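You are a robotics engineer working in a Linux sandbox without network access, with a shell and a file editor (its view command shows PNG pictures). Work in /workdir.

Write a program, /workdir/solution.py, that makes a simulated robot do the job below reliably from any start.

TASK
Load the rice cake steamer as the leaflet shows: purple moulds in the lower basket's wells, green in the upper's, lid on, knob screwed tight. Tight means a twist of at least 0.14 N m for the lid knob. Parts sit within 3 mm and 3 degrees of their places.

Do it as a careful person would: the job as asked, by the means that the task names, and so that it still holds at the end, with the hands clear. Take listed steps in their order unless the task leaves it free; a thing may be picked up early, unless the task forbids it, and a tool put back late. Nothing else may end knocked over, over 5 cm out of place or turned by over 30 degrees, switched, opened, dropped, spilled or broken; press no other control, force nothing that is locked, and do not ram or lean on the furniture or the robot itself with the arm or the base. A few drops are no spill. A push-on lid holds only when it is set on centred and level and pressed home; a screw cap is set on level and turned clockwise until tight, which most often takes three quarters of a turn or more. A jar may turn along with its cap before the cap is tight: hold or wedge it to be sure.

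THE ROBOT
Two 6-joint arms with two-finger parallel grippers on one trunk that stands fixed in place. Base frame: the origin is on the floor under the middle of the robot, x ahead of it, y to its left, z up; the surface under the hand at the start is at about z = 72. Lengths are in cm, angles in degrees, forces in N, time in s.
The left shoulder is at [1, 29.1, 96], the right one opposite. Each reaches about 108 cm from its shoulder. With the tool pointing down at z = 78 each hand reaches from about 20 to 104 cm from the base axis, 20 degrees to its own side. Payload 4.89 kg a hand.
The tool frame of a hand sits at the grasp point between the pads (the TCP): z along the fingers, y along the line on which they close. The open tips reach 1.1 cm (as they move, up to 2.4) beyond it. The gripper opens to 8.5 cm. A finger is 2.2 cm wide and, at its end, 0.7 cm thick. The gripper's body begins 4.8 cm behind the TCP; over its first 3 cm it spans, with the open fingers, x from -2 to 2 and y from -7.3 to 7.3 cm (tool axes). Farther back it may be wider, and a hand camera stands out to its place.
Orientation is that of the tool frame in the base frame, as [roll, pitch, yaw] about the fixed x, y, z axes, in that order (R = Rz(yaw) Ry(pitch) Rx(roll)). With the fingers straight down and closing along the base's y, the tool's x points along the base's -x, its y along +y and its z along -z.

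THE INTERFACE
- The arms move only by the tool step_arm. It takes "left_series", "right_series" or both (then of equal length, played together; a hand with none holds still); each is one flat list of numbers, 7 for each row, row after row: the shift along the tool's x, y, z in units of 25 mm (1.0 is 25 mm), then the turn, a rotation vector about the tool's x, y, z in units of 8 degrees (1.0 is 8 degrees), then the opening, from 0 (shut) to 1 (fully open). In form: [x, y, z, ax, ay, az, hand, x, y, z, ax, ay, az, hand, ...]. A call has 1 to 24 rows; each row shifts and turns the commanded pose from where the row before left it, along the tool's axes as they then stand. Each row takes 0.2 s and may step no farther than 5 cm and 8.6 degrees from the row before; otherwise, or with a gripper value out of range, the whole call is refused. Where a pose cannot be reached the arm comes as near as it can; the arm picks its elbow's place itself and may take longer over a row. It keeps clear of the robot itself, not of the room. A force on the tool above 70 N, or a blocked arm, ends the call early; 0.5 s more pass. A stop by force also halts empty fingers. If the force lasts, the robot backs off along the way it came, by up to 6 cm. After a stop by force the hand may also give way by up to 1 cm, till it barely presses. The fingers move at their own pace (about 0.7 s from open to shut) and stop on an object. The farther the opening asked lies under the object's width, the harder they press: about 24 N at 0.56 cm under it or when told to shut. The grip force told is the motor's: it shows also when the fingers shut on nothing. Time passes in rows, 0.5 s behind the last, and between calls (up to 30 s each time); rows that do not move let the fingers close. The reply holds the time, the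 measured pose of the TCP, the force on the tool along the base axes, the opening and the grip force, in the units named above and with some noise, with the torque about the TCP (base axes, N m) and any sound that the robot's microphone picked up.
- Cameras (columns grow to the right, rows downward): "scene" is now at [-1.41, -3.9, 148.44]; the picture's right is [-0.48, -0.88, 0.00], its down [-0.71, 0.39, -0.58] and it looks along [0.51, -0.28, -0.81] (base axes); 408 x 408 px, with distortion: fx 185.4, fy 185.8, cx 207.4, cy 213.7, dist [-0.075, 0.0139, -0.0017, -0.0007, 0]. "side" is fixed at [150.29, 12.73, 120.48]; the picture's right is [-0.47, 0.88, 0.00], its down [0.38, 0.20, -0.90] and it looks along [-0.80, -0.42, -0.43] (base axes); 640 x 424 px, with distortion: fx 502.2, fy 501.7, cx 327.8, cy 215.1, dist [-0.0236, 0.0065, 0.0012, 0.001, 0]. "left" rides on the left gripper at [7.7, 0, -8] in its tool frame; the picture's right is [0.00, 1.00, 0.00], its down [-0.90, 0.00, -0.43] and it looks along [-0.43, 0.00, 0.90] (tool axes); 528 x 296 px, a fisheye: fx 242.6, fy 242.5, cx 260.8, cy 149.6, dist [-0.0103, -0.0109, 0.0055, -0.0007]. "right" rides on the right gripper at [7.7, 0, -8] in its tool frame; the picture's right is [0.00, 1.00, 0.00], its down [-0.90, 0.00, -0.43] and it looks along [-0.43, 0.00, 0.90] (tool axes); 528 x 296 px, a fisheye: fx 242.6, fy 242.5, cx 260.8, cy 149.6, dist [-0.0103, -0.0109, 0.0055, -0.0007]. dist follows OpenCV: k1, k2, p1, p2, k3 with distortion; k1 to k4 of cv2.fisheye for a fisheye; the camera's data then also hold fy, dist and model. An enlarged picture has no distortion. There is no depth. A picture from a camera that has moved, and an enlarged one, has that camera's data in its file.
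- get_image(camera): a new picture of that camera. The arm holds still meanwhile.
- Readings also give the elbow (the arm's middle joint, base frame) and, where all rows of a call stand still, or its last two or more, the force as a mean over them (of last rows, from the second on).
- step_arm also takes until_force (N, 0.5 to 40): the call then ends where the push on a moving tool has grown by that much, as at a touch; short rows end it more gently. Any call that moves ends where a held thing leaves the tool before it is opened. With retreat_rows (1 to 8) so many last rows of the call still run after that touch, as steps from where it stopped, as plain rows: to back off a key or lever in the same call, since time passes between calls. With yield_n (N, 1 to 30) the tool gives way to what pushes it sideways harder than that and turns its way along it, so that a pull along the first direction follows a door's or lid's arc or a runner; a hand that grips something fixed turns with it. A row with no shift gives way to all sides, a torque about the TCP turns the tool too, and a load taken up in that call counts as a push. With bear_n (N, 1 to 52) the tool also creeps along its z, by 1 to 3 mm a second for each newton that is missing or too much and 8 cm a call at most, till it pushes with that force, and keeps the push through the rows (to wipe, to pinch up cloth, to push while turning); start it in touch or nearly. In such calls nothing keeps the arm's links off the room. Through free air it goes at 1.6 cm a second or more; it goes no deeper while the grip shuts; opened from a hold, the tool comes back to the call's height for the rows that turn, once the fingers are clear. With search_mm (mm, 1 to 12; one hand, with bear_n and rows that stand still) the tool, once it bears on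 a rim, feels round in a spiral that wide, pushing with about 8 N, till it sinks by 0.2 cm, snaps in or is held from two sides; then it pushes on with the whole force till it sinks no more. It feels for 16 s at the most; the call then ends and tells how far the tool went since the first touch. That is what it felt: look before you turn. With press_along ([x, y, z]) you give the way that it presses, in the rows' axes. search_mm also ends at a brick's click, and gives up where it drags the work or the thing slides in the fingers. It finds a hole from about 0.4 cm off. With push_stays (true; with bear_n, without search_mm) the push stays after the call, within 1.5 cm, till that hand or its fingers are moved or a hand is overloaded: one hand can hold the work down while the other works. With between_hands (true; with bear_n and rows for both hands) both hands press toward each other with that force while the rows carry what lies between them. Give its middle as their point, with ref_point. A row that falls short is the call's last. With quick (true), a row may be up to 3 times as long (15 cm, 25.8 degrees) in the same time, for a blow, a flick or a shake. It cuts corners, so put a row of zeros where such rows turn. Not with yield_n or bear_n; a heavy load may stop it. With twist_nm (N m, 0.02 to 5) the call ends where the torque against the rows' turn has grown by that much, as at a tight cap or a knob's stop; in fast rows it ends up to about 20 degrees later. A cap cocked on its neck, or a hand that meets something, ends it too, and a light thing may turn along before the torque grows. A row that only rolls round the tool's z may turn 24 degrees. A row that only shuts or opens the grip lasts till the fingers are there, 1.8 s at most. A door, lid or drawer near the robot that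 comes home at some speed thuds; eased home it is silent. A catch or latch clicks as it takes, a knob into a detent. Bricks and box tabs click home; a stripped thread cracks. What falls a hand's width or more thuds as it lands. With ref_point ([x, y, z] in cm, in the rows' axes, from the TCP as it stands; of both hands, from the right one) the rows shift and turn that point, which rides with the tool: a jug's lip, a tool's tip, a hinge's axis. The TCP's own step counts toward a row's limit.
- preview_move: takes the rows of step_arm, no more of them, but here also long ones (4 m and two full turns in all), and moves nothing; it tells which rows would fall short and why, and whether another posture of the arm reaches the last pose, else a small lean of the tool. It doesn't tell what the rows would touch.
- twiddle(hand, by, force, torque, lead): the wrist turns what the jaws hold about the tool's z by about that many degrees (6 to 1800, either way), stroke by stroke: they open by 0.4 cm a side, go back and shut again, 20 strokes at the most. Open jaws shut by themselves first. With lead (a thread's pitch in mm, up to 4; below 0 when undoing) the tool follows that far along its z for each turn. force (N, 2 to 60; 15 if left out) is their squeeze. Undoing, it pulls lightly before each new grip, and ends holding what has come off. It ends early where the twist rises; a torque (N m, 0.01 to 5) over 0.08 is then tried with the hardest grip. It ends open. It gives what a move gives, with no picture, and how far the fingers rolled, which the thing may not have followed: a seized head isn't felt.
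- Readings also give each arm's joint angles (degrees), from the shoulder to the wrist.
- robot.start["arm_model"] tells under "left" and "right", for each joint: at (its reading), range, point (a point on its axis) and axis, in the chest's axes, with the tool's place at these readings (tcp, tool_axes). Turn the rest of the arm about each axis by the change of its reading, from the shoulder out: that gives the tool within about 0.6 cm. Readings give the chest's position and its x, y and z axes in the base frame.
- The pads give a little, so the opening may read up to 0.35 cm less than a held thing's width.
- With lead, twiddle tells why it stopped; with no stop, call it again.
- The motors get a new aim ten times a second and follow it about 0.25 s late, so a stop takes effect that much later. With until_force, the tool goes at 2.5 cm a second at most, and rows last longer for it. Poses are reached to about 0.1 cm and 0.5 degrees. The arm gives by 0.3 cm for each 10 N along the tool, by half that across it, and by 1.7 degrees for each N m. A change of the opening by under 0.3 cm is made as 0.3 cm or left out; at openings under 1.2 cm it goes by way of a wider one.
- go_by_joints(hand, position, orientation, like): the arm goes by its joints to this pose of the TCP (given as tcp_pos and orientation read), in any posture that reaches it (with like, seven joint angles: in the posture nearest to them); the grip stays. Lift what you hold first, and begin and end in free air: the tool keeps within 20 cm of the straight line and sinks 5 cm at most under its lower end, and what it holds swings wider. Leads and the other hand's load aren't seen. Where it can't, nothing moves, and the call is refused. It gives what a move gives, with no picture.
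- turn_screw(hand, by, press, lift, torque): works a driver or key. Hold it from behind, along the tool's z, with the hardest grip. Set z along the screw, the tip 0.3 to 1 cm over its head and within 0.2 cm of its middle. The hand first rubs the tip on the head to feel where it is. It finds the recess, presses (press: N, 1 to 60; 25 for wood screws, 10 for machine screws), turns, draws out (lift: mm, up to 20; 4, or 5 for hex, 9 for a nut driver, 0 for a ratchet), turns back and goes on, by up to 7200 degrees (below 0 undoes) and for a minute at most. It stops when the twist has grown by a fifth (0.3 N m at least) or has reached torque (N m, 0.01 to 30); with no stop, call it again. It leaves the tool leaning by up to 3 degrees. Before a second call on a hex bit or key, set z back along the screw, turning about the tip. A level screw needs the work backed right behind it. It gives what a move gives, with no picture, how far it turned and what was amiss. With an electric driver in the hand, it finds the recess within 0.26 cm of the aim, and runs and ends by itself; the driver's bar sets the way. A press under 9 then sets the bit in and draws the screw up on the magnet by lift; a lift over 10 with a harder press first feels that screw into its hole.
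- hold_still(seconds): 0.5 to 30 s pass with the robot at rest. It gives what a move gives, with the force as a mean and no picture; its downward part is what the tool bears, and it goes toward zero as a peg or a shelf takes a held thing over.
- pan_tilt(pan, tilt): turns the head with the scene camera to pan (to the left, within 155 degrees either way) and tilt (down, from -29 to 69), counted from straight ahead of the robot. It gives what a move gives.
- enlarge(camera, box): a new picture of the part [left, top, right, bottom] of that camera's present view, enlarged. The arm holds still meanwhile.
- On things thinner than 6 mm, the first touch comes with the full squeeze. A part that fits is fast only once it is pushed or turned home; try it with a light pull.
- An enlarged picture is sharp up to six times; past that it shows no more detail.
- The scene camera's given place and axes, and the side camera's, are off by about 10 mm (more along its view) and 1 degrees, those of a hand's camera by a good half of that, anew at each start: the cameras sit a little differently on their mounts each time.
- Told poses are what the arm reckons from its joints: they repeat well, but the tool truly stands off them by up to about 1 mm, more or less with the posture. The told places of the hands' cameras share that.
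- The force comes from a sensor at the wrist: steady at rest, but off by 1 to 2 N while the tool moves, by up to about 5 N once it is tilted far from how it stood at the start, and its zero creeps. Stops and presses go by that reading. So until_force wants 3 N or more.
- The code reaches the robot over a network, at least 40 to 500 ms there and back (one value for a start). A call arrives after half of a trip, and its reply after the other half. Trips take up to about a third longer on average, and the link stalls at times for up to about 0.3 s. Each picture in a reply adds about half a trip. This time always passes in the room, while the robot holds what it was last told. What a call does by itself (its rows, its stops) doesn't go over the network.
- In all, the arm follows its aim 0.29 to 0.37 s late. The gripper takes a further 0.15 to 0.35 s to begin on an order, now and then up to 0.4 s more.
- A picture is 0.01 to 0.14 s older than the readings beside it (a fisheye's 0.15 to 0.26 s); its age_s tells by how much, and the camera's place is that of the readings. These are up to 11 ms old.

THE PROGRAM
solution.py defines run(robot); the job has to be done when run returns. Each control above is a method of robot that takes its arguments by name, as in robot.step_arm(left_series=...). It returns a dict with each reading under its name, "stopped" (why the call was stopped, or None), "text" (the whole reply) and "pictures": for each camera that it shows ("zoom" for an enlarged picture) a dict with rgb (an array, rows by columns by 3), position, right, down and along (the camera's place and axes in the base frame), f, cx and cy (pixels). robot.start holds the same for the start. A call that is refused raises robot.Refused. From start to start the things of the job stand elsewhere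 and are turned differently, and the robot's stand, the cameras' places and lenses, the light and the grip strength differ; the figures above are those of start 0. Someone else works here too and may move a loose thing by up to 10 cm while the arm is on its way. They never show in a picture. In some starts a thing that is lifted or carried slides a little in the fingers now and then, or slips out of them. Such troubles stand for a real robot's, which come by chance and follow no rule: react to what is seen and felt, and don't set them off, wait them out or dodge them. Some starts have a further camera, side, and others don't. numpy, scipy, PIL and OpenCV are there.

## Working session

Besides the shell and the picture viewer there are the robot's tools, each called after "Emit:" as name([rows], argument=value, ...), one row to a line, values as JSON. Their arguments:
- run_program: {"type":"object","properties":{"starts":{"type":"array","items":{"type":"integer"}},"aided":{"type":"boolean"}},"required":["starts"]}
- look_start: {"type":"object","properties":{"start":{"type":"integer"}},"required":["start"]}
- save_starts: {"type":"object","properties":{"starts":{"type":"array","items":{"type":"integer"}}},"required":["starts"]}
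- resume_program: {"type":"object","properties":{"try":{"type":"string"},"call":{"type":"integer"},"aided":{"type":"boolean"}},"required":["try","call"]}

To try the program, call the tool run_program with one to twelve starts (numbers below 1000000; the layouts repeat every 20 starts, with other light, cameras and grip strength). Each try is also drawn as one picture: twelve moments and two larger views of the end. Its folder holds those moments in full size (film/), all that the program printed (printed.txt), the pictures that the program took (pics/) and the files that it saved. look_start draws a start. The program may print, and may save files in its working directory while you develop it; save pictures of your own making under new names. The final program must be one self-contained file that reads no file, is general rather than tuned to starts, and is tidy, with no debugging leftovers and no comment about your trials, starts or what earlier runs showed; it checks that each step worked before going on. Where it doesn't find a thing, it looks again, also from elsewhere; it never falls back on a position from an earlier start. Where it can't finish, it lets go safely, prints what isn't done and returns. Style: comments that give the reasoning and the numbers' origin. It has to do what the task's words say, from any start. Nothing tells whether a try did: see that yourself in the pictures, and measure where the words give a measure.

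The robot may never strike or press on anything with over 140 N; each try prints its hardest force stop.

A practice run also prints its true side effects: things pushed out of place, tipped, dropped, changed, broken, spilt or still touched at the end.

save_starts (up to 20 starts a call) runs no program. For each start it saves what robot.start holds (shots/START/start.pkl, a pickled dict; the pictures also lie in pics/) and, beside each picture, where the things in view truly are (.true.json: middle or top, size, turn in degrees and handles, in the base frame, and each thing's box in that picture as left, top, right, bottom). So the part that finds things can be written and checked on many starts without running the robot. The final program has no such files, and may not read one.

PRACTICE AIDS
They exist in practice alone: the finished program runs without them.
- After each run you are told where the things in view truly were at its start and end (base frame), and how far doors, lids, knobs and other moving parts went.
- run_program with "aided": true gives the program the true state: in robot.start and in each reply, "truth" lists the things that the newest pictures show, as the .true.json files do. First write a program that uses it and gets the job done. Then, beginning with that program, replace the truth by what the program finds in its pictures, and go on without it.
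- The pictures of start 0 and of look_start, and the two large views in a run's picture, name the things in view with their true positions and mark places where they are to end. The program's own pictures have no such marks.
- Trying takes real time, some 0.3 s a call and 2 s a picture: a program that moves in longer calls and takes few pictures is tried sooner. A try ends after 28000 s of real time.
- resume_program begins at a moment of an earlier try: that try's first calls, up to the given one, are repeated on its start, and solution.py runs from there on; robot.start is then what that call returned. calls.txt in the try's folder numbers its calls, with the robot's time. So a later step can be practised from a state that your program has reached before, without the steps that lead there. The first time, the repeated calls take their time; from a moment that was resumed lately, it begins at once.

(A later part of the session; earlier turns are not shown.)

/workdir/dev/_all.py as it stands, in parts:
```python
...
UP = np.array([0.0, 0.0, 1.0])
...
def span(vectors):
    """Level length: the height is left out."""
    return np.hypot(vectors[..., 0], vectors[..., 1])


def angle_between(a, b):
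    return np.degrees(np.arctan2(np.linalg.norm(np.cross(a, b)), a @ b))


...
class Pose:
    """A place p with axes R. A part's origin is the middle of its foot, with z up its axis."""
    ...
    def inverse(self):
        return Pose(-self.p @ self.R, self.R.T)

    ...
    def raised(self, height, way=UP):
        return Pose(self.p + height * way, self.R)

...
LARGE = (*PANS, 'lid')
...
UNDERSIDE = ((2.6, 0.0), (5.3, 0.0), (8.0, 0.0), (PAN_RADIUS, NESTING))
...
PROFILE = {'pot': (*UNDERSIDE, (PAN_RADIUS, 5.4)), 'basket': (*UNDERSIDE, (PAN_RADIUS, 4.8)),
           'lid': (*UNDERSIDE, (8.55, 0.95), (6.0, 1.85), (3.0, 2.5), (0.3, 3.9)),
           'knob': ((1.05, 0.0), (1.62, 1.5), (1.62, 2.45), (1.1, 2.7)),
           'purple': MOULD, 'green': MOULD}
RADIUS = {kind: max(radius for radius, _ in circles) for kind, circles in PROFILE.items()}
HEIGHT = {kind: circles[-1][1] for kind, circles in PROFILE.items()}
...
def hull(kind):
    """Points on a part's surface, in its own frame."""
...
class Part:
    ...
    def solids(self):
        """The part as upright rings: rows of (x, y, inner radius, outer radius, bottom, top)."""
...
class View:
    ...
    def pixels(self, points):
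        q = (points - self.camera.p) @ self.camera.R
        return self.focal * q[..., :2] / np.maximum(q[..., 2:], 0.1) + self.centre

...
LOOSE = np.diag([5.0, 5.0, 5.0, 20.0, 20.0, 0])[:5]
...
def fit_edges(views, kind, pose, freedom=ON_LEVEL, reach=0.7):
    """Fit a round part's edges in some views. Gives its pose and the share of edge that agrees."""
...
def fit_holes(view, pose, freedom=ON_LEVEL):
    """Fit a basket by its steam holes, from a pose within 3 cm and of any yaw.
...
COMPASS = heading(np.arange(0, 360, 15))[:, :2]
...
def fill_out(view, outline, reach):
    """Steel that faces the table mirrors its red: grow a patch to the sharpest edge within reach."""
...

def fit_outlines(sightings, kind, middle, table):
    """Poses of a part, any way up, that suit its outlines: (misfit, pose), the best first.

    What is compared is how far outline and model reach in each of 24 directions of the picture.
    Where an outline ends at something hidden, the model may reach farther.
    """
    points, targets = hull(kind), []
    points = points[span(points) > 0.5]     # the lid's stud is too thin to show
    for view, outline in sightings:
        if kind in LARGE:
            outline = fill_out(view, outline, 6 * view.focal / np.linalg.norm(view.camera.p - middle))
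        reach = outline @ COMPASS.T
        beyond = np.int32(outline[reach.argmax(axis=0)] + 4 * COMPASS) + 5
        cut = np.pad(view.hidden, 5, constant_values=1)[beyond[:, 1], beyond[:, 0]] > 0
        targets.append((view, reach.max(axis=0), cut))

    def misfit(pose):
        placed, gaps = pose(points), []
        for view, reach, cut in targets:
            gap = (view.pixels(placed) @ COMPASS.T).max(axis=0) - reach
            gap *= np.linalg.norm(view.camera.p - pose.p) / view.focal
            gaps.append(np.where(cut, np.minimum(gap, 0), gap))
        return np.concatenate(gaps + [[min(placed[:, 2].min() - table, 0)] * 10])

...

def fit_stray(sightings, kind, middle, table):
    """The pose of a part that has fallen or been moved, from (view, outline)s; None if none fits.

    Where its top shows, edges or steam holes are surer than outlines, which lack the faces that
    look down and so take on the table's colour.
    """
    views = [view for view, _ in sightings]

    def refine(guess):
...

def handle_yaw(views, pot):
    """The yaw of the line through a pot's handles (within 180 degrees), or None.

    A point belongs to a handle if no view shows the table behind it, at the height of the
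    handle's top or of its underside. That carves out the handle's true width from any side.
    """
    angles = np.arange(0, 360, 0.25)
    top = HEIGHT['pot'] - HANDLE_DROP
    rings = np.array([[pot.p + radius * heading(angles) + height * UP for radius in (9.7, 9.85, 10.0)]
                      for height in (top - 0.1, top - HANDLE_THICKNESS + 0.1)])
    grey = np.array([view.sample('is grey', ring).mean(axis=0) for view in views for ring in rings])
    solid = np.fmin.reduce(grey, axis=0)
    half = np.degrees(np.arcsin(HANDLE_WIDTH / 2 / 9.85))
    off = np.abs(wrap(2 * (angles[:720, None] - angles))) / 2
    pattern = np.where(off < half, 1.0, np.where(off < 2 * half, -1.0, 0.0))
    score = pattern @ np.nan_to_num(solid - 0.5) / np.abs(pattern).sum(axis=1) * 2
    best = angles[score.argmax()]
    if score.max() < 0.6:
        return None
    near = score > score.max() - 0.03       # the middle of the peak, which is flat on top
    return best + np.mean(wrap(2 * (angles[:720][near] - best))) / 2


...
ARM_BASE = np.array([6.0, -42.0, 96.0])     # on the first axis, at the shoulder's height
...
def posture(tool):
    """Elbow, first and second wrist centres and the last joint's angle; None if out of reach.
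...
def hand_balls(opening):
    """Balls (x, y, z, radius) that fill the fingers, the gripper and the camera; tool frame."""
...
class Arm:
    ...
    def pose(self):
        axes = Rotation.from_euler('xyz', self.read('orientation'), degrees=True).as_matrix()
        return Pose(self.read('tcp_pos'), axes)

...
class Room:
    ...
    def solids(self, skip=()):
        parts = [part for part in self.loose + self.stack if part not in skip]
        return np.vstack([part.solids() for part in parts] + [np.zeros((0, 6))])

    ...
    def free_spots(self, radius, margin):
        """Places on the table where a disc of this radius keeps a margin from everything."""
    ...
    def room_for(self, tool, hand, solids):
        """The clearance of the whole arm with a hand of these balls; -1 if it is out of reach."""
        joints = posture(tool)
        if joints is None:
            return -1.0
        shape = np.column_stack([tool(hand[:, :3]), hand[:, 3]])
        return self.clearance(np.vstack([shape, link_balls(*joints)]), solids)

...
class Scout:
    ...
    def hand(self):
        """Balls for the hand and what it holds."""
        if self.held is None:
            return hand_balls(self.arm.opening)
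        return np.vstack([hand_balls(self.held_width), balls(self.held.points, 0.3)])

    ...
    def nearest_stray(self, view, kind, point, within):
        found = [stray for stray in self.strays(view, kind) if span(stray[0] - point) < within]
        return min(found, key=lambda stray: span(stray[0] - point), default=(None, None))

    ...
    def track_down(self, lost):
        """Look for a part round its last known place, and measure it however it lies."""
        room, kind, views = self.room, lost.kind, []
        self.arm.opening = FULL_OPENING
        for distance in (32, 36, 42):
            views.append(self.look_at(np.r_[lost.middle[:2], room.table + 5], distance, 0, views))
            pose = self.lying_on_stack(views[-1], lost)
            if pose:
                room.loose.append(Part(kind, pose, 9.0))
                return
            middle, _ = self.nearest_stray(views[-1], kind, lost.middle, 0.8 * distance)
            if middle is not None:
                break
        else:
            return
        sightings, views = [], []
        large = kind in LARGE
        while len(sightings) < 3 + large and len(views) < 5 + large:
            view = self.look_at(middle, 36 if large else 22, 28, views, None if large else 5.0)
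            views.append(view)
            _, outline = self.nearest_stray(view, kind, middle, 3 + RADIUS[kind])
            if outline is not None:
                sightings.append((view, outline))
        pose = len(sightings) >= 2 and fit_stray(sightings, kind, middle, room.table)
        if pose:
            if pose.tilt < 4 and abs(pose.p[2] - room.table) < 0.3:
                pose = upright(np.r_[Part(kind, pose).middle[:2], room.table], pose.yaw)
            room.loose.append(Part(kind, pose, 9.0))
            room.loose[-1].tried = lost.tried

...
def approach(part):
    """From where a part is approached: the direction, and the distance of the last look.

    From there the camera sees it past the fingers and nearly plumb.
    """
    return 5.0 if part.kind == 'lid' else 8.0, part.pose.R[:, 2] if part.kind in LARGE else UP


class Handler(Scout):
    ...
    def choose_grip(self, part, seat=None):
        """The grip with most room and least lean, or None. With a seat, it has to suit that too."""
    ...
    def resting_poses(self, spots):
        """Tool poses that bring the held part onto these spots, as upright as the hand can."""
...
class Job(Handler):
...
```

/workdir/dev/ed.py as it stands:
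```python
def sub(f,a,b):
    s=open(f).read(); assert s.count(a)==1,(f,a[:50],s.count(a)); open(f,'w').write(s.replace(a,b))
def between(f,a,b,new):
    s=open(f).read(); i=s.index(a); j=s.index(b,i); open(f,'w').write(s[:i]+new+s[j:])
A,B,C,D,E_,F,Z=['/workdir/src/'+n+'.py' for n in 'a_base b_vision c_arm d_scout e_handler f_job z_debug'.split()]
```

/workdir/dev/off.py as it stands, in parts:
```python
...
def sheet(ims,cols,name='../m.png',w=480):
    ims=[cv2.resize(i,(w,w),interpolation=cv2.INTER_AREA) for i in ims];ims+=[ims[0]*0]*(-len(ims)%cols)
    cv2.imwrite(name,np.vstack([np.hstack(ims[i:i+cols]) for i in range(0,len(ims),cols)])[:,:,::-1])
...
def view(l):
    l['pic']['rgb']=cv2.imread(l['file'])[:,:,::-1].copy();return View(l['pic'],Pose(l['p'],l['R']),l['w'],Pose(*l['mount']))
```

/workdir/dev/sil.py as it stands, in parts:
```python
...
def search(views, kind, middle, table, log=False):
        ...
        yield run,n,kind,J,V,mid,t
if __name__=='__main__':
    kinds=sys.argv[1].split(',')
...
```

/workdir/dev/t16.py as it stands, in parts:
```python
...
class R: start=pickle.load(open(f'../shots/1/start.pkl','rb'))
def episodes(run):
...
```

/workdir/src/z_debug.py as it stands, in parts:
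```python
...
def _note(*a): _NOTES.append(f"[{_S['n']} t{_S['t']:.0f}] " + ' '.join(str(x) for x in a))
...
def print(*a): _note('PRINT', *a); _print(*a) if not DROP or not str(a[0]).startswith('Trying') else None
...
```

```bash
cd /workdir/dev && cat > sil2.py <<'EOF'
from sil import *
import sil
def cases2(runs,kinds):
  for run in runs:
    for n,kind,lost,ep in episodes(run):
        if kind not in kinds or len(ep)<3: continue
        J=Job(R);room=J.room;l=ep[0];room.leaflet=Pose(*l['leaflet']);room.ground=l['ground'];room.table=l['table']
        for k,p,Rm,st in l['parts']: (room.stack if st else room.loose).append(Part(k,Pose(p,Rm)))
        mid=None;V=[]
        for l in ep:
            v=view(l);v.rgb=l['pic']['rgb']
            if mid is None: mid,_=J.nearest_stray(v,kind,lost,26)
            else:
                _,o=J.nearest_stray(v,kind,mid,3+RADIUS[kind])
                if o is not None: v.outline=o;V.append(v)
        T=[t for l in ep for t in l['truth'] or [] if KIND.get(t['name'])==kind]
        if mid is None or len(V)<2: continue
        t=min(T,key=lambda t:span(t['centre']-mid)) if T else None
        yield run,n,kind,J,V,mid,t
old=sil.likeness
def like2(view,kind):
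    if kind not in LARGE: return old(view,kind)
    o=fill_out(view,view.outline,6*view.focal/36)
    im=cv2.fillPoly(np.full(view.hidden.shape,-1,np.float32),[o],1)
    return np.float32(np.where(view.hidden>0,-0.02,im))
sil.likeness=like2
if __name__=='__main__':
    kinds=sys.argv[1].split(',')
    for run,n,kind,J,V,mid,t in cases2([a for a in sys.argv[2:] if a[0]!='-'],kinds):
        t0=time.time();p,s=search(V,kind,mid,J.room.table,'-l' in sys.argv)
        q=fit_stray([(v,v.outline) for v in V],kind,mid,J.room.table)
        print(run,n,kind[0],len(V),round(s,2),Part(kind,p).middle-t['centre'] if t else None,round(p.tilt),t and t['tilt'],'| old',q and t and (Part(kind,q).middle-t['centre'],round(q.tilt)))
EOF
python3 sil2.py lid,basket $(ls ../runs | grep -E '^02[0-4]') 2>&1 | tail -40
```

```text
021_start3 247 b 3 0.94 [-0.01 -0.21  0.96] 173 0 | old (array([-0.02, -0.01,  0.03]), 0)
022_start14 44 b 3 0.78 [-0.22 -0.06  2.51] 19 0 | old (array([-0.03, -0.04,  0.13]), 0)
022_start16 47 b 3 0.67 [ 0.24 -0.47  1.25] 35 23 | old (array([0.09, 0.01, 0.11]), 23)
022_start16 68 b 3 0.78 [-0.05 -0.06  3.3 ] 157 0 | old (array([0.07, 0.  , 0.12]), 0)
022_start5 269 b 3 0.61 [-0.02 -0.12  0.19] 40 39 | old (array([-0.05,  0.02,  0.04]), 39)
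022_start5 291 b 3 0.91 [-0.13  0.09  1.24] 172 0 | old (array([-0.02, -0.01,  0.14]), 0)
022_start5 604 l 5 0.12 [-2.53 -1.05  0.18] 118 70 | old (array([ 0.05,  0.16, -0.13]), 70)
022_start8 47 b 3 0.87 [ 0.2  -0.17  2.46] 162 0 | old (array([ 0.06, -0.14,  0.08]), 0)
022_start8 280 b 3 0.93 [ 0.17 -0.05  0.87] 180 0 | old (array([0.15, 0.02, 0.09]), 0)
022_start8 475 l 4 0.14 [-0.44 -0.77  2.01] 66 73 | old (array([ 0.15, -0.09, -0.12]), 73)
022_start8 489 l 4 0.13 [-0.16 -0.34  0.91] 69 73 | old (array([ 0.15, -0.14, -0.1 ]), 73)
022_start8 531 l 4 0.1 [-0.81 -1.13  3.46] 61 73 | old (array([ 0.21, -0.09, -0.11]), 73)
022_start8 546 l 4 0.17 [-0.24 -0.1   0.78] 70 73 | old (array([ 0.13, -0.12, -0.13]), 73)
022_start8 586 l 4 0.14 [-0.14 -0.35  1.12] 69 73 | old (array([ 0.17, -0.1 , -0.13]), 73)
022_start8 601 l 4 0.16 [-0.23 -0.05  0.78] 70 73 | old (array([ 0.12, -0.15, -0.14]), 73)
022_start8 643 l 4 0.14 [-0.44 -0.01  1.15] 70 73 | old (array([ 0.16, -0.06, -0.12]), 73)
022_start8 686 l 4 0.14 [-0.37 -0.07  1.07] 70 73 | old (array([ 0.13, -0.  , -0.12]), 73)
022_start8 726 l 5 0.07 [-1.39 -1.47  4.56] 58 73 | old (array([ 0.23, -0.11, -0.12]), 73)
022_start8 768 l 4 0.14 [ 0.02 -0.26  0.57] 71 73 | old (array([ 0.26, -0.07, -0.1 ]), 73)
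023_start101 160 l 3 0.87 [ 0.05 -0.09  0.12] 0 0 | old (array([ 0.08, -0.03,  0.25]), 0)
023_start102 146 l 3 0.87 [ 0.05 -0.09  0.1 ] 0 0 | old (array([ 0.05, -0.02,  0.28]), 0)
023_start103 142 l 3 0.86 [ 0.01 -0.03  0.09] 0 0 | old (array([ 0.08, -0.03,  0.28]), 0)
023_start106 144 l 3 0.85 [-0.11  0.01  0.06] 0 0 | old (array([0.04, 0.01, 0.22]), 0)
023_start109 160 l 3 0.84 [-0.06  0.01  0.08] 0 0 | old (array([-0.02, -0.04,  0.24]), 0)
024_start121 154 l 4 0.88 [-0.07 -0.02  0.14] 0 0 | old (array([-0.03,  0.02,  0.32]), 0)
024_start121 277 l 4 0.88 [-0.12  0.05  0.14] 0 0 | old (array([0.02, 0.01, 0.33]), 0)
024_start121 298 l 4 0.88 [-0.05  0.03  0.14] 0 0 | old (array([-0.02,  0.05,  0.33]), 0)
024_start121 320 l 4 0.89 [-0.    0.01  0.16] 0 0 | old (array([0.02, 0.05, 0.33]), 0)
024_start121 347 l 4 0.85 [0.   0.13 0.14] 0 0 | old (array([0.02, 0.03, 0.34]), 0)
024_start121 377 l 4 0.1 [-0.35 -0.87  2.43] 66 75 | old (array([ 0.03,  0.06, -0.  ]), 75)
024_start121 400 l 4 0.9 [-0.07  0.07  0.14] 0 0 | old (array([-0.04,  0.07,  0.3 ]), 0)
024_start122 146 l 4 0.88 [0.02 0.03 0.12] 0 0 | old (array([ 0.07, -0.03,  0.24]), 1)
024_start122 273 l 4 0.23 [-0.14 -0.1   0.61] 62 65 | old (array([ 0.12,  0.06, -0.1 ]), 65)
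024_start123 146 l 4 0.86 [-0.16  0.16  0.07] 0 0 | old (array([0.02, 0.17, 0.14]), 0)
024_start124 281 l 4 0.05 [ 0.97 -2.17  0.4 ] 82 75 | old (array([ 0.21,  0.16, -0.1 ]), 74)
024_start129 148 l 4 0.86 [-0.02 -0.09  0.14] 0 0 | old (array([ 0.07, -0.08,  0.29]), 0)
024_start129 276 l 4 0.14 [-0.77 -2.46  0.06] 113 74 | old (array([ 0.19,  0.12, -0.02]), 73)
024_start129 298 l 4 0.89 [0.02 0.07 0.14] 0 0 | old (array([ 0.09, -0.01,  0.26]), 0)
024_start129 324 l 4 0.8 [ 0.06 -0.11  0.14] 0 0 | old (array([ 0.04, -0.03,  0.26]), 0)
024_start129 357 l 4 0.88 [0.14 0.02 0.14] 0 0 | old (array([0.13, 0.02, 0.25]), 0)
```

```bash
cd /workdir/dev && cat > sil3.py <<'EOF'
from sil2 import *
kinds=sys.argv[1].split(',')
for run,n,kind,J,V,mid,t in cases2([a for a in sys.argv[2:] if a[0]!='-'],kinds):
    t0=time.time();p,s=search(V,kind,mid,J.room.table,'-l' in sys.argv)
    f=fit_outlines([(v,v.outline) for v in V],kind,mid,J.room.table);m,q=f[0]
    print(run[-3:],n,kind[0],len(V),'T',t and t['tilt'],'sil',round(s,2),Part(kind,p).middle-t['centre'] if t else None,round(p.tilt),'| outl',round(m,2),t and (Part(kind,q).middle-t['centre']),round(q.tilt),round(angle_between(p.R[:,2],q.R[:,2])))
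EOF
python3 sil3.py knob,purple,green $(ls ../runs | grep -E '^02[0-4]') 2>&1 | tail -70
```

```text
rt5 367 g 3 T 0 sil 0.88 [-0.07  0.07  0.12] 2 | outl 1.02 [-0.01  0.06  0.08] 1 3
rt5 407 g 3 T 180 sil 0.95 [0.03 0.06 0.05] 180 | outl 0.3 [0.03 0.05 0.04] 180 0
rt5 427 g 3 T 76 sil 0.89 [0.01 0.07 0.05] 76 | outl 0.68 [0.04 0.04 0.03] 76 0
rt5 449 g 3 T 0 sil 0.89 [-0.09  0.03  0.17] 5 | outl 1.07 [-0.01 -0.02  0.07] 1 5
rt5 518 g 3 T 77 sil 0.78 [-0.06 -0.    0.04] 76 | outl 1.13 [-0.06  0.01  0.04] 76 1
rt5 553 g 3 T 0 sil 0.91 [-0.1   0.02  0.13] 4 | outl 1.01 [-0.02  0.04  0.06] 1 4
rt8 89 p 3 T 76 sil 0.83 [ 0.08 -0.08 -0.  ] 76 | outl 1.02 [ 0.09 -0.07  0.01] 76 1
rt8 109 p 3 T 0 sil 0.95 [ 0.01 -0.05  0.11] 2 | outl 1.0 [ 0.08 -0.08  0.07] 3 4
rt8 160 p 3 T 0 sil 0.79 [ 0.32 -0.14  1.39] 146 | outl 1.04 [0.11 0.07 0.07] 3 149
rt8 197 p 3 T 76 sil 0.78 [ 0.08 -0.02  0.02] 76 | outl 1.14 [ 0.15 -0.07  0.  ] 76 3
rt8 217 p 3 T 0 sil 0.91 [-0.02 -0.08  0.1 ] 2 | outl 1.08 [ 0.06 -0.05  0.05] 2 5
rt8 366 g 3 T 180 sil 0.96 [ 0.07 -0.04  0.01] 180 | outl 0.44 [ 0.09 -0.03 -0.01] 180 0
rt8 387 g 3 T 76 sil 0.78 [0.08 0.02 0.02] 76 | outl 1.33 [ 0.1  -0.04 -0.02] 76 2
rt8 407 g 3 T 0 sil 0.92 [ 0.   -0.09  0.16] 7 | outl 1.11 [ 0.15 -0.09  0.03] 2 7
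101 56 p 3 T 0 sil 0.92 [0.   0.03 0.12] 3 | outl 1.05 [ 0.07 -0.02  0.06] 1 3
105 186 g 3 T 0 sil 0.85 [-0.04 -0.02  0.13] 5 | outl 1.09 [ 0.06 -0.13  0.09] 5 7
107 203 g 3 T 0 sil 0.82 [ 0.17 -0.13  1.37] 147 | outl 0.99 [-0.05 -0.06  0.05] 1 147
109 72 p 3 T 0 sil 0.91 [-0.06  0.01  0.09] 2 | outl 0.98 [-0.03 -0.01  0.03] 1 2
111 289 k 3 T 0 sil 0.89 [0.06 0.04 0.01] 0 | outl 1.75 [0.04 0.05 0.6 ] 147 147
120 105 p 3 T 0 sil 0.9 [ 0.03 -0.08  0.08] 0 | outl 1.09 [ 0.03 -0.09  0.08] 0 0
120 155 p 3 T 0 sil 0.89 [ 0.03 -0.1   0.15] 4 | outl 1.12 [ 0.08 -0.06  0.08] 1 3
120 206 p 3 T 0 sil 0.9 [ 0.09 -0.15  0.08] 0 | outl 1.08 [ 0.11 -0.15  0.08] 0 0
120 257 p 3 T 0 sil 0.79 [0.23 0.08 1.06] 125 | outl 1.13 [ 0.05 -0.13  0.09] 1 125
120 308 p 3 T 0 sil 0.89 [ 0.08 -0.11  0.09] 0 | outl 1.08 [ 0.09 -0.11  0.08] 0 0
120 358 p 3 T 0 sil 0.9 [-0.03 -0.14  0.15] 4 | outl 1.11 [ 0.03 -0.15  0.12] 2 2
120 409 p 3 T 0 sil 0.89 [ 0.02 -0.1   0.08] 0 | outl 1.16 [ 0.04 -0.1   0.07] 0 0
120 451 p 3 T 0 sil 0.9 [ 0.03 -0.08  0.14] 2 | outl 1.15 [ 0.09 -0.1   0.07] 0 2
120 487 p 3 T 0 sil 0.76 [0.22 0.14 1.15] 139 | outl 1.08 [ 0.06 -0.05  0.07] 0 139
121 445 k 3 T 0 sil 0.87 [-0.05  0.1   0.04] 0 | outl 1.63 [-0.03  0.11  0.02] 0 0
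121 469 k 3 T 90 sil 0.66 [0.07 0.07 0.16] 93 | outl 1.66 [0.06 0.02 0.09] 90 3
121 483 k 3 T 90 sil 0.61 [0.03 0.06 0.11] 90 | outl 1.66 [0.06 0.05 0.08] 90 1
121 507 k 3 T 90 sil 0.71 [-0.01  0.01  0.12] 89 | outl 1.74 [ 0.   -0.01  0.09] 90 2
121 531 k 3 T 72 sil 0.67 [ 0.01 -0.01  0.09] 75 | outl 1.67 [-0.03 -0.01  0.08] 74 1
121 556 k 3 T 72 sil 0.6 [ 0.05 -0.01  0.09] 74 | outl 1.9 [-0.01  0.03  0.32] 152 130
121 583 k 3 T 70 sil 0.64 [ 0.06 -0.01  0.07] 72 | outl 1.93 [ 0.03 -0.    0.05] 72 4
121 608 k 3 T 70 sil 0.65 [0.06 0.07 0.09] 76 | outl 1.76 [-0.01  0.05  0.06] 71 5
121 631 k 3 T 90 sil 0.67 [0.03 0.02 0.09] 88 | outl 1.76 [-0.02  0.13  0.48] 159 113
121 653 k 3 T 72 sil 0.59 [0.08 0.06 0.07] 73 | outl 2.0 [0.09 0.1  0.28] 155 131
121 680 k 3 T 70 sil 0.69 [0.08 0.04 0.07] 72 | outl 1.76 [0.01 0.1  0.48] 160 122
121 695 k 3 T 70 sil 0.68 [0.07 0.05 0.07] 72 | outl 1.77 [-0.    0.06  0.45] 162 121
121 723 k 3 T 70 sil 0.68 [0.08 0.06 0.07] 72 | outl 1.74 [0.02 0.17 0.56] 159 123
121 818 k 3 T 70 sil 0.65 [0.05 0.01 0.05] 71 | outl 2.05 [0.04 0.07 0.41] 161 124
121 840 k 3 T 70 sil 0.67 [0.04 0.06 0.04] 70 | outl 2.06 [0.15 0.07 0.41] 154 119
121 858 k 3 T 70 sil 0.69 [0.07 0.06 0.05] 72 | outl 1.8 [-0.03  0.12  0.31] 157 130
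121 881 k 3 T 90 sil 0.67 [-0.05 -0.01  0.09] 90 | outl 1.78 [-0.08 -0.09  0.17] 94 4
121 903 k 3 T 70 sil 0.64 [0.07 0.08 0.06] 72 | outl 1.95 [0.05 0.14 0.27] 155 132
121 946 k 3 T 70 sil 0.67 [0.06 0.09 0.06] 72 | outl 1.84 [-0.11  0.11  0.44] 157 130
121 970 k 3 T 90 sil 0.68 [0.04 0.06 0.1 ] 90 | outl 1.79 [0.05 0.05 0.09] 90 3
121 985 k 3 T 90 sil 0.65 [0.06 0.04 0.16] 93 | outl 1.9 [0.05 0.16 0.55] 152 109
121 1023 k 3 T 70 sil 0.68 [0.05 0.   0.08] 69 | outl 1.7 [ 0.03 -0.01  0.03] 71 2
121 1038 k 3 T 70 sil 0.64 [0.06 0.03 0.07] 73 | outl 1.83 [0.18 0.34 0.76] 146 100
121 1075 k 3 T 90 sil 0.68 [-0.02  0.07  0.14] 92 | outl 1.89 [-0.01  0.08  0.1 ] 90 3
121 1090 k 3 T 90 sil 0.65 [-0.02  0.03  0.15] 93 | outl 1.85 [-0.12  0.19  0.67] 156 109
121 1118 k 3 T 90 sil 0.65 [-0.01  0.05  0.15] 93 | outl 1.79 [-0.14  0.17  0.64] 159 107
121 1135 k 2 T 90 sil -0.87 [34.26 23.01 -0.02] 66 | outl 1.72 [27.56 17.62  9.13] 90 26
121 1182 k 3 T 90 sil 0.65 [-0.02  0.06  0.15] 93 | outl 1.82 [-0.12  0.18  0.61] 159 107
121 1207 k 3 T 70 sil 0.65 [0.05 0.02 0.08] 74 | outl 1.82 [-0.13  0.13  0.56] 154 126
121 1231 k 3 T 90 sil 0.67 [0.05 0.02 0.13] 92 | outl 1.77 [0.03 0.   0.09] 90 2
121 1255 k 3 T 70 sil 0.66 [0.03 0.05 0.05] 72 | outl 2.18 [0.15 0.03 0.36] 149 127
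121 1278 k 3 T 90 sil 0.67 [0.03 0.01 0.16] 93 | outl 1.8 [-0.    0.13  0.52] 162 104
121 1303 k 3 T 70 sil 0.7 [-0.02  0.05  0.07] 73 | outl 1.65 [-0.07  0.15  0.49] 158 125
121 1318 k 3 T 70 sil 0.69 [-0.01  0.05  0.07] 73 | outl 1.67 [-0.08  0.09  0.45] 160 123
121 1356 k 3 T 70 sil 0.69 [ 0.09 -0.    0.07] 73 | outl 1.65 [0.03 0.09 0.49] 159 124
121 1374 k 3 T 70 sil 0.67 [ 0.04 -0.05  0.05] 72 | outl 1.92 [-0.03 -0.07  0.03] 70 113
121 1399 k 3 T 70 sil 0.69 [0.04 0.07 0.07] 73 | outl 1.71 [-0.03  0.11  0.51] 159 123
123 237 g 3 T 0 sil 0.93 [-0.08  0.11  0.1 ] 4 | outl 0.99 [-0.01  0.1   0.05] 2 3
129 401 k 3 T 70 sil 0.83 [ 0.02 -0.07  0.04] 71 | outl 1.42 [ 0.21 -0.04  0.05] 73 110
129 421 k 3 T 70 sil 0.83 [ 0.06 -0.1   0.06] 73 | outl 1.41 [ 0.07 -0.09  0.04] 72 2
129 441 k 3 T 90 sil 0.68 [ 0.07 -0.    0.11] 90 | outl 1.9 [-0.07  0.13  0.23] 70 113
129 462 k 3 T 72 sil 0.82 [ 0.06 -0.01  0.04] 71 | outl 1.53 [0.05 0.05 0.41] 169 100
```

```bash
cd /workdir/dev && cat > sil4.py <<'EOF'
from sil2 import *
ims=[]
for run,n,kind,J,V,mid,t in cases2(['024_start121','024_start129','023_start111'],['knob']):
    if n not in (556,631,462,289): continue
    p,s=search(V,kind,mid,J.room.table)
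    for v in V:
        im=cv2.convertScaleAbs(v.rgb,alpha=2.0);c=v.pixels(Part(kind,p).middle);r=int(3*v.focal/22)
        cv2.polylines(im,[v.outline],True,(0,255,0),1)
        cs,_=cv2.findContours(np.uint8(old(v,kind)>0),cv2.RETR_EXTERNAL,cv2.CHAIN_APPROX_NONE);cv2.drawContours(im,cs,-1,(0,255,255),1)
        cv2.polylines(im,[cv2.convexHull(np.int32(v.pixels(p(hull(kind)))))],True,(255,255,0),1)
        ims.append(cv2.getRectSubPix(im,(2*r,2*r),tuple(map(float,c))))
sheet(ims,4,w=300)
EOF
python3 sil4.py
```

```text
(no output)
```

View /workdir/m.png

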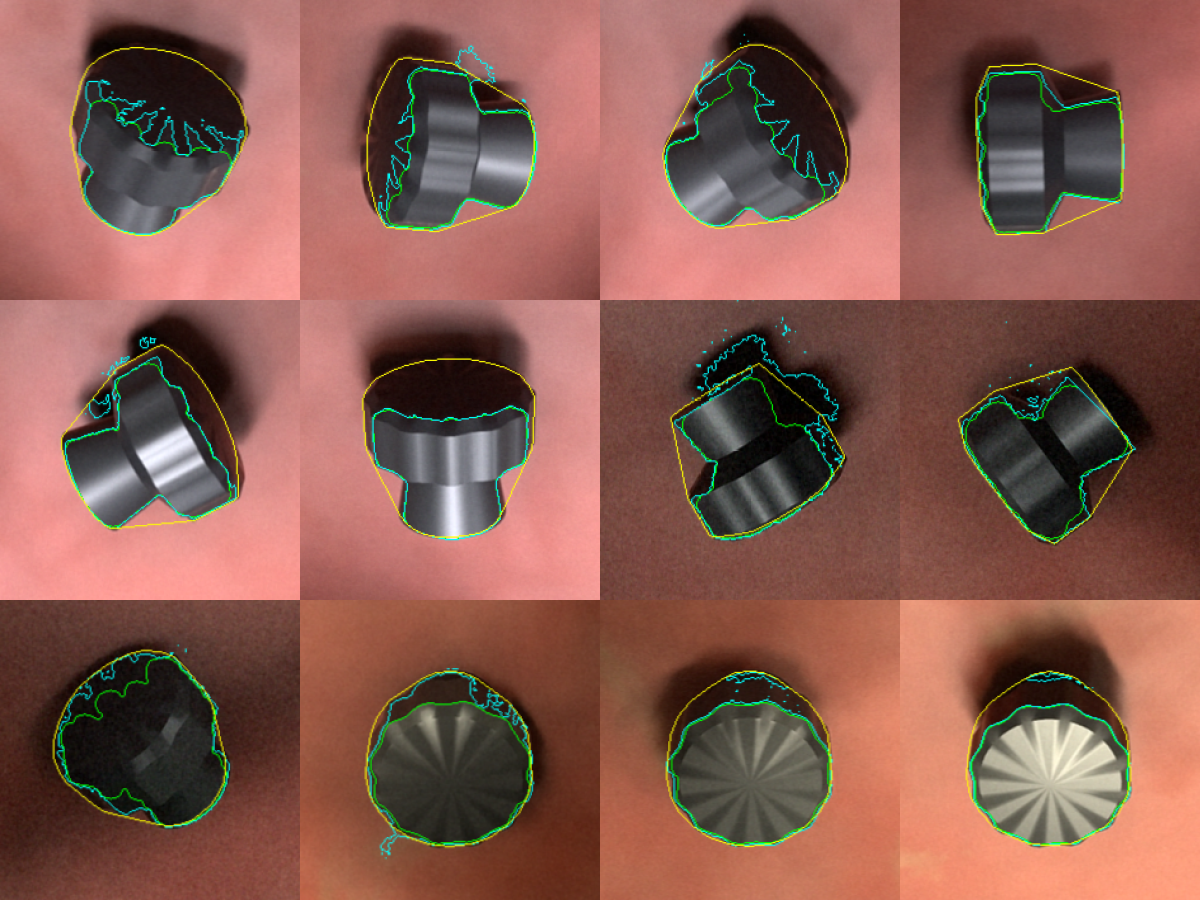

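```bash
cd /workdir/dev && cat > sil5.py <<'EOF'
from sil2 import *
import _all,inspect
src=inspect.getsource(_all.fit_outlines)
src=src.replace("cut = np.pad(view.hidden, 5, constant_values=1)","light=view.cues['light'];dark=(light<np.median(light)-DK)&(kind=='knob')\n        cut = np.pad(view.hidden|dark, 5, constant_values=1)").replace("4 * COMPASS","BY * COMPASS").replace("+ 5\n","+ 25\n").replace(", 5, const",", 25, const")
from multiprocessing import Pool
C=list(cases2(['024_start121','024_start129','023_start111'],['knob']))
C=[c for c in C if c[1]!=1135][::2]
S=[search(c[4],'knob',c[5],c[3].room.table)[0] for c in C]
def f(a):
    g=dict(vars(_all));g['DK'],g['BY']=a;exec(src,g);out=[]
    for (run,n,kind,J,V,mid,t),p in zip(C,S):
        m,q=g['fit_outlines']([(v,v.outline) for v in V],kind,mid,J.room.table)[0]
        out.append((round(angle_between(p.R[:,2],q.R[:,2])),round(m,1),round(np.linalg.norm(Part(kind,q).middle-t['centre']),2)))
    return a,out
for a,o in map(f,[(0.4,4),(0.4,10),(0.7,4),(0.7,10)]): print(a,[x[0] for x in o],max(x[1] for x in o),max(x[2] for x in o))
EOF
time python3 sil5.py; nproc
```

```text
(0.4, 4) [0, 115, 1, 3, 2, 2, 2, 2, 3, 4, 9, 1, 5, 9, 5, 5, 1, 3, 2, 117, 0] 0.8 0.3
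(0.4, 10) [0, 4, 1, 2, 3, 3, 2, 4, 5, 1, 8, 1, 6, 9, 2, 6, 1, 2, 2, 118, 147] 1.1 0.58
(0.7, 4) [0, 1, 1, 4, 2, 3, 2, 3, 5, 2, 8, 1, 6, 10, 5, 6, 1, 3, 2, 117, 147] 1.0 0.58
(0.7, 10) [0, 3, 1, 2, 2, 5, 3, 3, 5, 1, 8, 1, 7, 9, 2, 6, 123, 2, 3, 118, 156] 1.3 0.65
2
real	0m52.372s
user	0m50.610s
sys	0m1.556s
```

```bash
cd /workdir/dev && cat > sil6.py <<'EOF'
from sil2 import *
import _all,inspect
src=inspect.getsource(_all.fit_outlines)
src=src.replace("cut = np.pad(view.hidden, 5, constant_values=1)","light=view.cues['light'];dark=(light<np.median(light)-DK)&(kind=='knob')\n        cut = np.pad(view.hidden|dark, 5, constant_values=1)")
C=list(cases2(['024_start121','024_start129','023_start111'],['knob']))
C=[c for c in C if c[1]!=1135]
S=[search(c[4],'knob',c[5],c[3].room.table)[0] for c in C]
def overlap(v,kind,pose):
    px=v.pixels(pose(hull(kind))).reshape(-1,24,2);shape=np.zeros_like(v.hidden)
    for pair in zip(px,px[1:]): cv2.fillConvexPoly(shape,cv2.convexHull(np.int32(np.vstack(pair))),1)
    light=v.cues['light'];grey=(v.cues['is grey']>0)
    patch=cv2.fillPoly(np.zeros_like(v.hidden),[v.outline],1)
    bare=(light>np.median(light)-0.7)&~grey&(v.hidden==0)
    return (old(v,kind)*shape).sum()/(np.pi*(RADIUS[kind]*v.focal/22)**2), -((patch>shape).sum()+(bare*shape).sum())/patch.sum()
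for DK in (0.7,9):
    g=dict(vars(_all));g['DK']=DK;exec(src,g);out=[];out2=[]
    for (run,n,kind,J,V,mid,t),p in zip(C,S):
        F=g['fit_outlines']([(v,v.outline) for v in V],kind,mid,J.room.table)
        O=[np.mean([overlap(v,kind,q) for v in V],axis=0) for m,q in F]
        for k,o in ((0,out),(1,out2)):
            q=F[np.argmax([x[k] for x in O])][1];o.append((round(angle_between(p.R[:,2],q.R[:,2])),round(max(x[k] for x in O),2),round(np.linalg.norm(Part(kind,q).middle-t['centre']),2)))
    for o in (out,out2): print(DK,[x[0] for x in o],min(x[1] for x in o),max(x[2] for x in o))
EOF
time python3 sil6.py
```

```text
0.7 [0, 3, 1, 2, 1, 4, 3, 5, 2, 2, 3, 3, 2, 7, 2, 0, 5, 1, 2, 2, 8, 2, 1, 6, 6, 9, 10, 2, 5, 4, 6, 2, 1, 2, 3, 0, 2, 2, 1, 1, 0] 0.62 0.15
0.7 [0, 3, 1, 2, 1, 4, 3, 5, 2, 2, 3, 3, 2, 7, 2, 0, 5, 1, 2, 2, 8, 2, 1, 6, 6, 9, 10, 2, 5, 4, 6, 2, 1, 2, 3, 0, 2, 2, 1, 1, 0] -0.09 0.15
9 [0, 3, 1, 2, 1, 116, 4, 5, 2, 114, 112, 113, 112, 16, 31, 113, 4, 132, 112, 3, 14, 2, 18, 3, 9, 122, 123, 17, 3, 25, 4, 117, 116, 118, 113, 118, 3, 2, 5, 1, 0] 0.58 0.49
9 [0, 3, 1, 2, 1, 116, 4, 5, 2, 114, 24, 106, 112, 16, 31, 113, 4, 132, 112, 3, 14, 2, 18, 3, 9, 122, 123, 17, 3, 25, 4, 117, 116, 118, 113, 118, 3, 2, 5, 1, 0] -0.21 0.49
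real	1m54.305s
user	1m47.540s
sys	0m2.370s
```

```bash
cd /workdir/dev && cat > e8.py <<'EOF'
from ed import *
sub(A,"""           'lid': (*UNDERSIDE, (8.55, 0.95), (6.0, 1.85), (3.0, 2.5), (0.3, 3.9)),
           'knob': ((1.05, 0.0), (1.62, 1.5), (1.62, 2.45), (1.1, 2.7)),""",
"""           'lid': (*UNDERSIDE, (8.55, 0.95), (6.0, 1.85), (3.0, 2.5), (0.3, 3.9)),
           'knob': ((1.05, 0.0), (1.05, 1.1), (1.62, 1.55), (1.62, 2.45), (1.1, 2.7)),""")
between(B,"def fit_outlines(","    def misfit(pose):",'''def unclear(view, kind):
    """Where a part may reach without showing. The knob's sides pass for the table in deep shade."""
    light = view.cues['light']
    return (view.hidden > 0) | (light < np.median(light) - 0.7) & (kind == 'knob')


def fit_outlines(sightings, kind, middle, table):
    """Poses of a part, any way up, that suit its outlines: (misfit, pose), the best first.

    What is compared is how far outline and model reach in each of 24 directions of the picture.
    Where an outline ends at something unclear, the model may reach farther.
    """
    points, targets = hull(kind), []
    points = points[span(points) > 0.5]     # the lid's stud is too thin to show
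    for view, outline in sightings:
        if kind in LARGE:
            outline = fill_out(view, outline, 6 * view.focal / np.linalg.norm(view.camera.p - middle))
        reach = outline @ COMPASS.T
        beyond = np.int32(outline[reach.argmax(axis=0)] + 4 * COMPASS) + 5
        cut = np.pad(unclear(view, kind), 5, constant_values=True)[beyond[:, 1], beyond[:, 0]]
        targets.append((view, reach.max(axis=0), cut))

''')
between(B,"def fit_stray(","def handle_yaw(",'''def knob_mismatch(view, outline, pose):
    """The area in which a patch and the knob's silhouette differ, as a share of the patch's."""
    patch = cv2.fillPoly(np.zeros_like(view.hidden), [outline], 1) > 0
    circles = np.int32(view.pixels(pose(hull('knob')))).reshape(len(PROFILE['knob']), -1, 2)
    shape = np.zeros_like(view.hidden)
    for pair in zip(circles, circles[1:]):
        cv2.fillConvexPoly(shape, cv2.convexHull(np.vstack(pair)), 1)
    bare = ~unclear(view, 'knob') & (view.cues['is grey'] == 0)
    return np.where(shape > 0, bare, patch).sum() / patch.sum()


def fit_stray(sightings, kind, middle, table):
    """The pose of a part that has fallen or been moved, from (view, outline)s; None if none fits.

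    Where its top shows, edges or steam holes are surer than outlines, which lack the faces that
    look down and so take on the table's colour.
    """
    views = [view for view, _ in sightings]
    if kind == 'knob':      # it is nearly round every way: only its waist tells how it lies
        fits = [(np.mean([knob_mismatch(*sighting, pose) for sighting in sightings]), pose)
                for _, pose in fit_outlines(sightings, kind, middle, table)]
        mismatch, pose = min(fits, key=lambda fit: fit[0])
        _note('  knob outlines', [(round(m, 2), round(p.tilt)) for m, p in fits[:6]])
        return pose if mismatch < 0.25 else None

    def refine(guess):
        if kind == 'basket':
            fits = [fit_holes(view, guess, LOOSE) for view in views]
            pose, holes, _ = max(fits, key=lambda fit: len(fit[1]))
            support = len(holes) / 80
        else:
            pose, support = fit_edges(views, kind, guess, LOOSE, 2.0 if kind == 'lid' else 0.9)
        _note('  refine', kind, guess.p, round(guess.tilt), '->', pose.p, round(pose.tilt, 1), round(support, 2))
        return pose if support > 0.6 and pose(hull(kind))[:, 2].min() > table - 0.8 else None

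    pose = refine(Pose(middle - HEIGHT[kind] / 2 * UP))
    if pose:
        return pose
    fits = fit_outlines(sightings, kind, middle, table)
    _note('  outlines', [(round(m, 2), round(p.tilt)) for m, p in fits[:6]])
    for guess in [pose for _, pose in fits if pose.tilt < 70][:3]:
        pose = refine(guess)
        if pose:
            return pose
    misfit, pose = fits[0]
    return pose if misfit < 1.5 else None


''')
sub(D,"""            if pose.tilt < 4 and abs(pose.p[2] - room.table) < 0.3:
""","""            # Outlines give a small part's tilt to 10 degrees, and it cannot rest at under 45.
            if pose.tilt < (4 if large else 20) and abs(pose.p[2] - room.table) < 0.5:
""")
EOF
python3 e8.py && python3 t16.py 024_start121 024_start129 023_start111 2>&1 | grep -E "knob" | awk 'NR%3==0' | cut -c1-130
```

```text
024_start121 483 knob [ 62.77 -26.17  73.69] err [0.07 0.03 0.09] tilt 90.0 90 yaw  0.5 s
024_start121 556 knob [ 59.85 -23.42  73.53] err [ 0.05 -0.02  0.03] tilt 70.8 72 yaw  0.6 s
024_start121 631 knob [ 60.61 -22.27  73.68] err [0.01 0.03 0.08] tilt 87.5 90 yaw  0.5 s
024_start121 695 knob [ 61.37 -22.22  73.54] err [0.07 0.08 0.04] tilt 71.4 70 yaw  0.6 s
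024_start121 736 knob NONE
024_start121 789 knob NONE
024_start121 840 knob [ 61.11 -21.94  73.53] err [0.01 0.06 0.03] tilt 71.0 70 yaw  0.5 s
024_start121 903 knob [ 61.96 -22.21  73.53] err [0.06 0.09 0.03] tilt 70.9 70 yaw  0.6 s
024_start121 946 knob [ 61.95 -22.2   73.52] err [0.05 0.1  0.02] tilt 70.4 70 yaw  0.6 s
024_start121 998 knob NONE
024_start121 1051 knob NONE
024_start121 1103 knob NONE
024_start121 1152 knob NONE
024_start121 1207 knob [ 62.31 -22.16  73.55] err [0.01 0.04 0.05] tilt 72.1 70 yaw  0.6 s
024_start121 1278 knob [ 61.13 -21.65  73.67] err [0.03 0.05 0.07] tilt 88.2 90 yaw  0.6 s
024_start121 1331 knob NONE
024_start121 1399 knob [ 61.92 -21.83  73.56] err [0.02 0.07 0.06] tilt 72.9 70 yaw  0.6 s
024_start129 441 knob [ 50.25 -31.71  73.69] err [ 0.05 -0.01  0.09] tilt 90.0 90 yaw  0.5 s
```

```bash
cd /workdir/dev && grep -n -E "^\[(26[5-9]|27[0-9]|28[0-9]) " ../runs/024_start122/notes.txt | cut -c1-220 | head -20; echo; grep -E "^\[(27[0-9]|28[0-9]|29[0-9]) " ../runs/024_start124/notes.txt | cut -c1-220 | head -20
```

```text
82:[265 t471] refit basket err [ 0.07 -0.02  0.07] tilt 0.0/0 yaw -0.2
83:[273 t482]   refine lid [ 77.75 -20.36  72.07] 0 -> [ 78.22 -19.27  73.15] 34.5 0.0
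84:[273 t482]   outlines [(np.float64(0.69), 65), (np.float64(0.69), 65), (np.float64(0.69), 65), (np.float64(0.69), 65), (np.float64(0.69), 65), (np.float64(0.69), 65)]
85:[273 t482]   refine lid [ 77.08 -23.1   79.4 ] 65 -> [ 77.14 -23.05  79.54] 64.8 0.32
86:[273 t482]   refine lid [ 77.09 -23.11  79.42] 65 -> [ 77.13 -23.05  79.55] 64.6 0.33
87:[273 t482]   refine lid [ 77.09 -23.12  79.42] 65 -> [ 77.14 -23.05  79.53] 64.7 0.33
88:[273 t482] tracked lid [ 72.09 -32.73  95.08] -> [(array([ 77.92, -21.54,  80.2 ]), 'err [ 0.12  0.06 -0.1 ] tilt 65.5/65')] 2
89:[273 t482] PRINT Trying again: there is no free way for the arm.
90:[275 t488] PRINT Trying again: there is no free way for the arm.
91:[277 t492] PRINT Trying again: there is no free way for the arm.
92:[279 t496] PRINT Trying again: there is no free way for the arm.
93:[281 t501] PRINT Trying again: there is no free way for the arm.
94:[283 t505] PRINT Trying again: there is no free way for the arm.
95:[285 t510] PRINT Trying again: there is no free way for the arm.
96:[287 t514] PRINT Trying again: there is no free way for the arm.
97:[289 t519] PRINT Stopped: there is no free way for the arm. Not done: the lid, the knob.

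[281 t494]   refine lid [ 76.51 -24.22  71.98] 0 -> [ 76.51 -24.22  71.98] 0.0 0.0
[281 t494]   outlines [(np.float64(1.33), 74), (np.float64(1.33), 74), (np.float64(1.33), 74), (np.float64(1.33), 74), (np.float64(1.33), 74), (np.float64(1.39), 106)]
[281 t494] tracked lid [ 79.73 -23.22  75.88] -> [(array([ 77.21, -22.54,  80.4 ]), 'err [ 0.21  0.16 -0.1 ] tilt 73.7/75')] 2
[288 t511] picked lid [ 76.32 -24.19  79.86] err [ 0.21  0.16 -0.1 ] tilt 73.7/75 [-2.52  0.    4.97] 27.9 0.52
[288 t511] PRINT Trying again: there is no free way for the arm.
[289 t513] PRINT Trying again: there is no free way for the arm.
[290 t515] PRINT Trying again: there is no free way for the arm.
[291 t517] PRINT Trying again: there is no free way for the arm.
[292 t519] PRINT Trying again: there is no free way for the arm.
[293 t521] PRINT Trying again: there is no free way for the arm.
[294 t523] PRINT Trying again: there is no free way for the arm.
[295 t524] PRINT Trying again: there is no free way for the arm.
[296 t527] PRINT Stopped: there is no free way for the arm. Not done: the lid, the knob.
```

```bash
cd /workdir/dev && cat > t23.py <<'EOF'
from t16 import *
from t17 import state
def replay(run,n0):
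    for n,kind,lost,ep in episodes(run):
        if n!=n0: continue
        J=Job(R);room=J.room;l=ep[0];room.leaflet=Pose(*l['leaflet']);room.ground=l['ground'];room.table=l['table']
        for k,p,Rm,st in l['parts']: (room.stack if st else room.loose).append(Part(k,Pose(p,Rm)))
        it=iter(ep);J.look_at=lambda *a,**k:view(next(it))
        J.track_down(Part(kind,Pose(lost-HEIGHT[kind]/2*UP)));J.arm.aim=Pose(ep[-1]['p'],ep[-1]['R']);return J
if __name__=='__main__':
  for run,n in (('024_start122',273),('024_start124',281)):
    J=replay(run,n);lid=J.room.loose[-1];g=J.choose_grip(lid);t=lid.pose*g;h=t.raised(*approach(lid));hand=hand_balls(2.0)
    print(run,'tool',t.p,t.R[:,2],'hover',h.p,'start',J.arm.aim.p,J.arm.aim.R[:,2],lid.solids())
    print(' room',[round(J.room.room_for(p,hand,J.room.solids()),2) for p in (J.arm.aim,h,t)])
    for lw in (0,1):
        tr=between(J.arm.aim,h,3.5,UP,lw);print([int(posture(p) is not None) for p in tr],[int(posture(p.raised(10)) is not None) for p in tr])
    J.room.loose.pop();J.held=Part('lid',t.inverse()*lid.pose);J.held_width=0.55;J.arm.aim=t.raised(4.5)
    print(' held room',[round(J.room.room_for(t.raised(z),J.hand(),J.room.solids()),2) for z in (0,2,4.5,8,12)])
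    spots=sorted(J.room.free_spots(8.55,2.0),key=lambda spot:(not 45<span(spot-ARM_BASE)<85,span(spot-lid.middle)))
    for tool in islice(J.resting_poses(spots[:120:4]),3):
        print('  rest',tool.p,tool.R[:,2],round((tool*J.held.pose).tilt),round(J.room.room_for(tool.raised(4),J.hand(),J.room.solids()),2))
        for lw in (0,1):
            tr=between(J.arm.aim,tool.raised(4),3.0,J.held.pose.R[:,2],lw);print('   ',''.join(str(int(posture(p) is not None)) for p in tr))
EOF
python3 t23.py; grep -E "tracked knob" ../runs/024_start121/notes.txt | grep -E "^\[(736|789|998|1051|1103|1152|1331) " | cut -c1-150
```

```text
024_start122 tool [ 79.48 -18.66  81.68] [-0.06 -0.79 -0.6 ] hover [ 81.62 -14.65  83.75] start [ 77.72 -11.1  100.55] [-0.   -0.26 -0.97] [[ 77.92 -21.54   0.     8.59  72.02  87.5 ]]
 room [np.float64(10.7), np.float64(-1.2), np.float64(-2.54)]
[1, 1, 1, 1, 1, 1, 1, 0, 0, 1] [1, 1, 1, 1, 1, 1, 1, 0, 0, 0]
[1, 1, 1, 1, 1, 1, 1, 1, 1, 1, 1, 1, 1, 1, 1, 1, 1, 1, 1, 1, 1, 1, 1, 1, 1, 1, 1, 1, 1, 1, 1, 1, 1, 1, 1, 1, 1] [1, 1, 1, 1, 1, 1, 1, 1, 1, 1, 1, 1, 1, 1, 1, 1, 1, 1, 1, 1, 1, 1, 1, 1, 1, 1, 1, 1, 0, 0, 0, 0, 0, 0, 0, 0, 0]
 held room [np.float64(-1.05), np.float64(0.18), np.float64(1.02), np.float64(2.72), np.float64(4.25)]
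  rest [ 83.42 -17.23  77.61] [ 0.38  0.14 -0.91] 0 1.78
    000000111
    111111110000000000000000000000111111111111111
  rest [ 80.42 -14.24  77.61] [ 0.41 -0.   -0.91] 0 2.89
    100000011
    001111111100000000000000000000011111111111111
  rest [ 86.42 -18.73  77.61] [ 0.38  0.14 -0.91] 0 2.68
    000001111
    111111110000000000000000000000011111111111111
024_start124 tool [ 78.72 -19.48  81.5 ] [-0.04 -0.85 -0.53] hover [ 81.   -15.26  82.91] start [ 68.53 -19.62 100.42] [ 0.23 -0.13 -0.97] [[ 77.21 -22.54   0.     8.59  71.94  88.29]]
 room [np.float64(9.6), np.float64(-0.74), np.float64(-1.95)]
[1, 1, 1, 1, 1, 1, 1, 1, 1, 1, 1, 1, 1, 1, 0, 0, 1] [1, 1, 1, 1, 1, 1, 1, 1, 1, 1, 1, 1, 1, 1, 0, 0, 0]
[1, 1, 1, 1, 1, 1, 1, 1, 1, 1, 1, 1, 1, 1, 1, 1, 1, 1, 1, 1, 1, 1, 1, 1, 1, 1, 1, 1, 1, 1, 1, 1] [1, 1, 1, 1, 1, 1, 1, 1, 1, 1, 1, 1, 1, 1, 1, 1, 1, 1, 1, 1, 1, 1, 1, 1, 1, 1, 1, 1, 1, 1, 1, 0]
 held room [np.float64(-1.01), np.float64(-0.03), np.float64(0.45), np.float64(1.36), np.float64(2.45)]
  rest [ 81.22 -15.79  77.51] [ 0.44  0.16 -0.88] 0 2.0
    0000001111
    111111110000000000000000000000111111111111111
  rest [ 84.22 -15.79  77.51] [ 0.44  0.16 -0.88] 0 3.57
    0000001111
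    111111110000000000000000000000011111111111111
  rest [ 85.72 -15.79  77.51] [ 0.44  0.16 -0.88] 0 4.09
    0000001111
    111111100000000000000000000000011111111111111
[736 t1561] tracked knob [70.17 -6.82 74.79] -> [] 0
[789 t1692] tracked knob [101.79  -3.25  74.79] -> [] 0
[998 t2154] tracked knob [74.47 -6.32 74.79] -> [(array([ 61.07, -21.23,  73.49]), 'err [-0.13  0.17 -0.11] tilt 12.8/90')] 1
[1051 t2271] tracked knob [75.   -6.13 74.79] -> [(array([ 62.28, -22.21,  73.07]), 'err [-0.02 -0.01 -0.43] tilt 11.1/70')] 1
[1103 t2388] tracked knob [75.16 -5.5  74.79] -> [] 0
[1152 t2513] tracked knob [91.01 -0.43 74.79] -> [] 0
[1331 t2909] tracked knob [73.68 -6.75 74.79] -> [(array([ 61.41, -21.84,  73.17]), 'err [-0.39  0.36 -0.33] tilt 15.5/70')] 1
```

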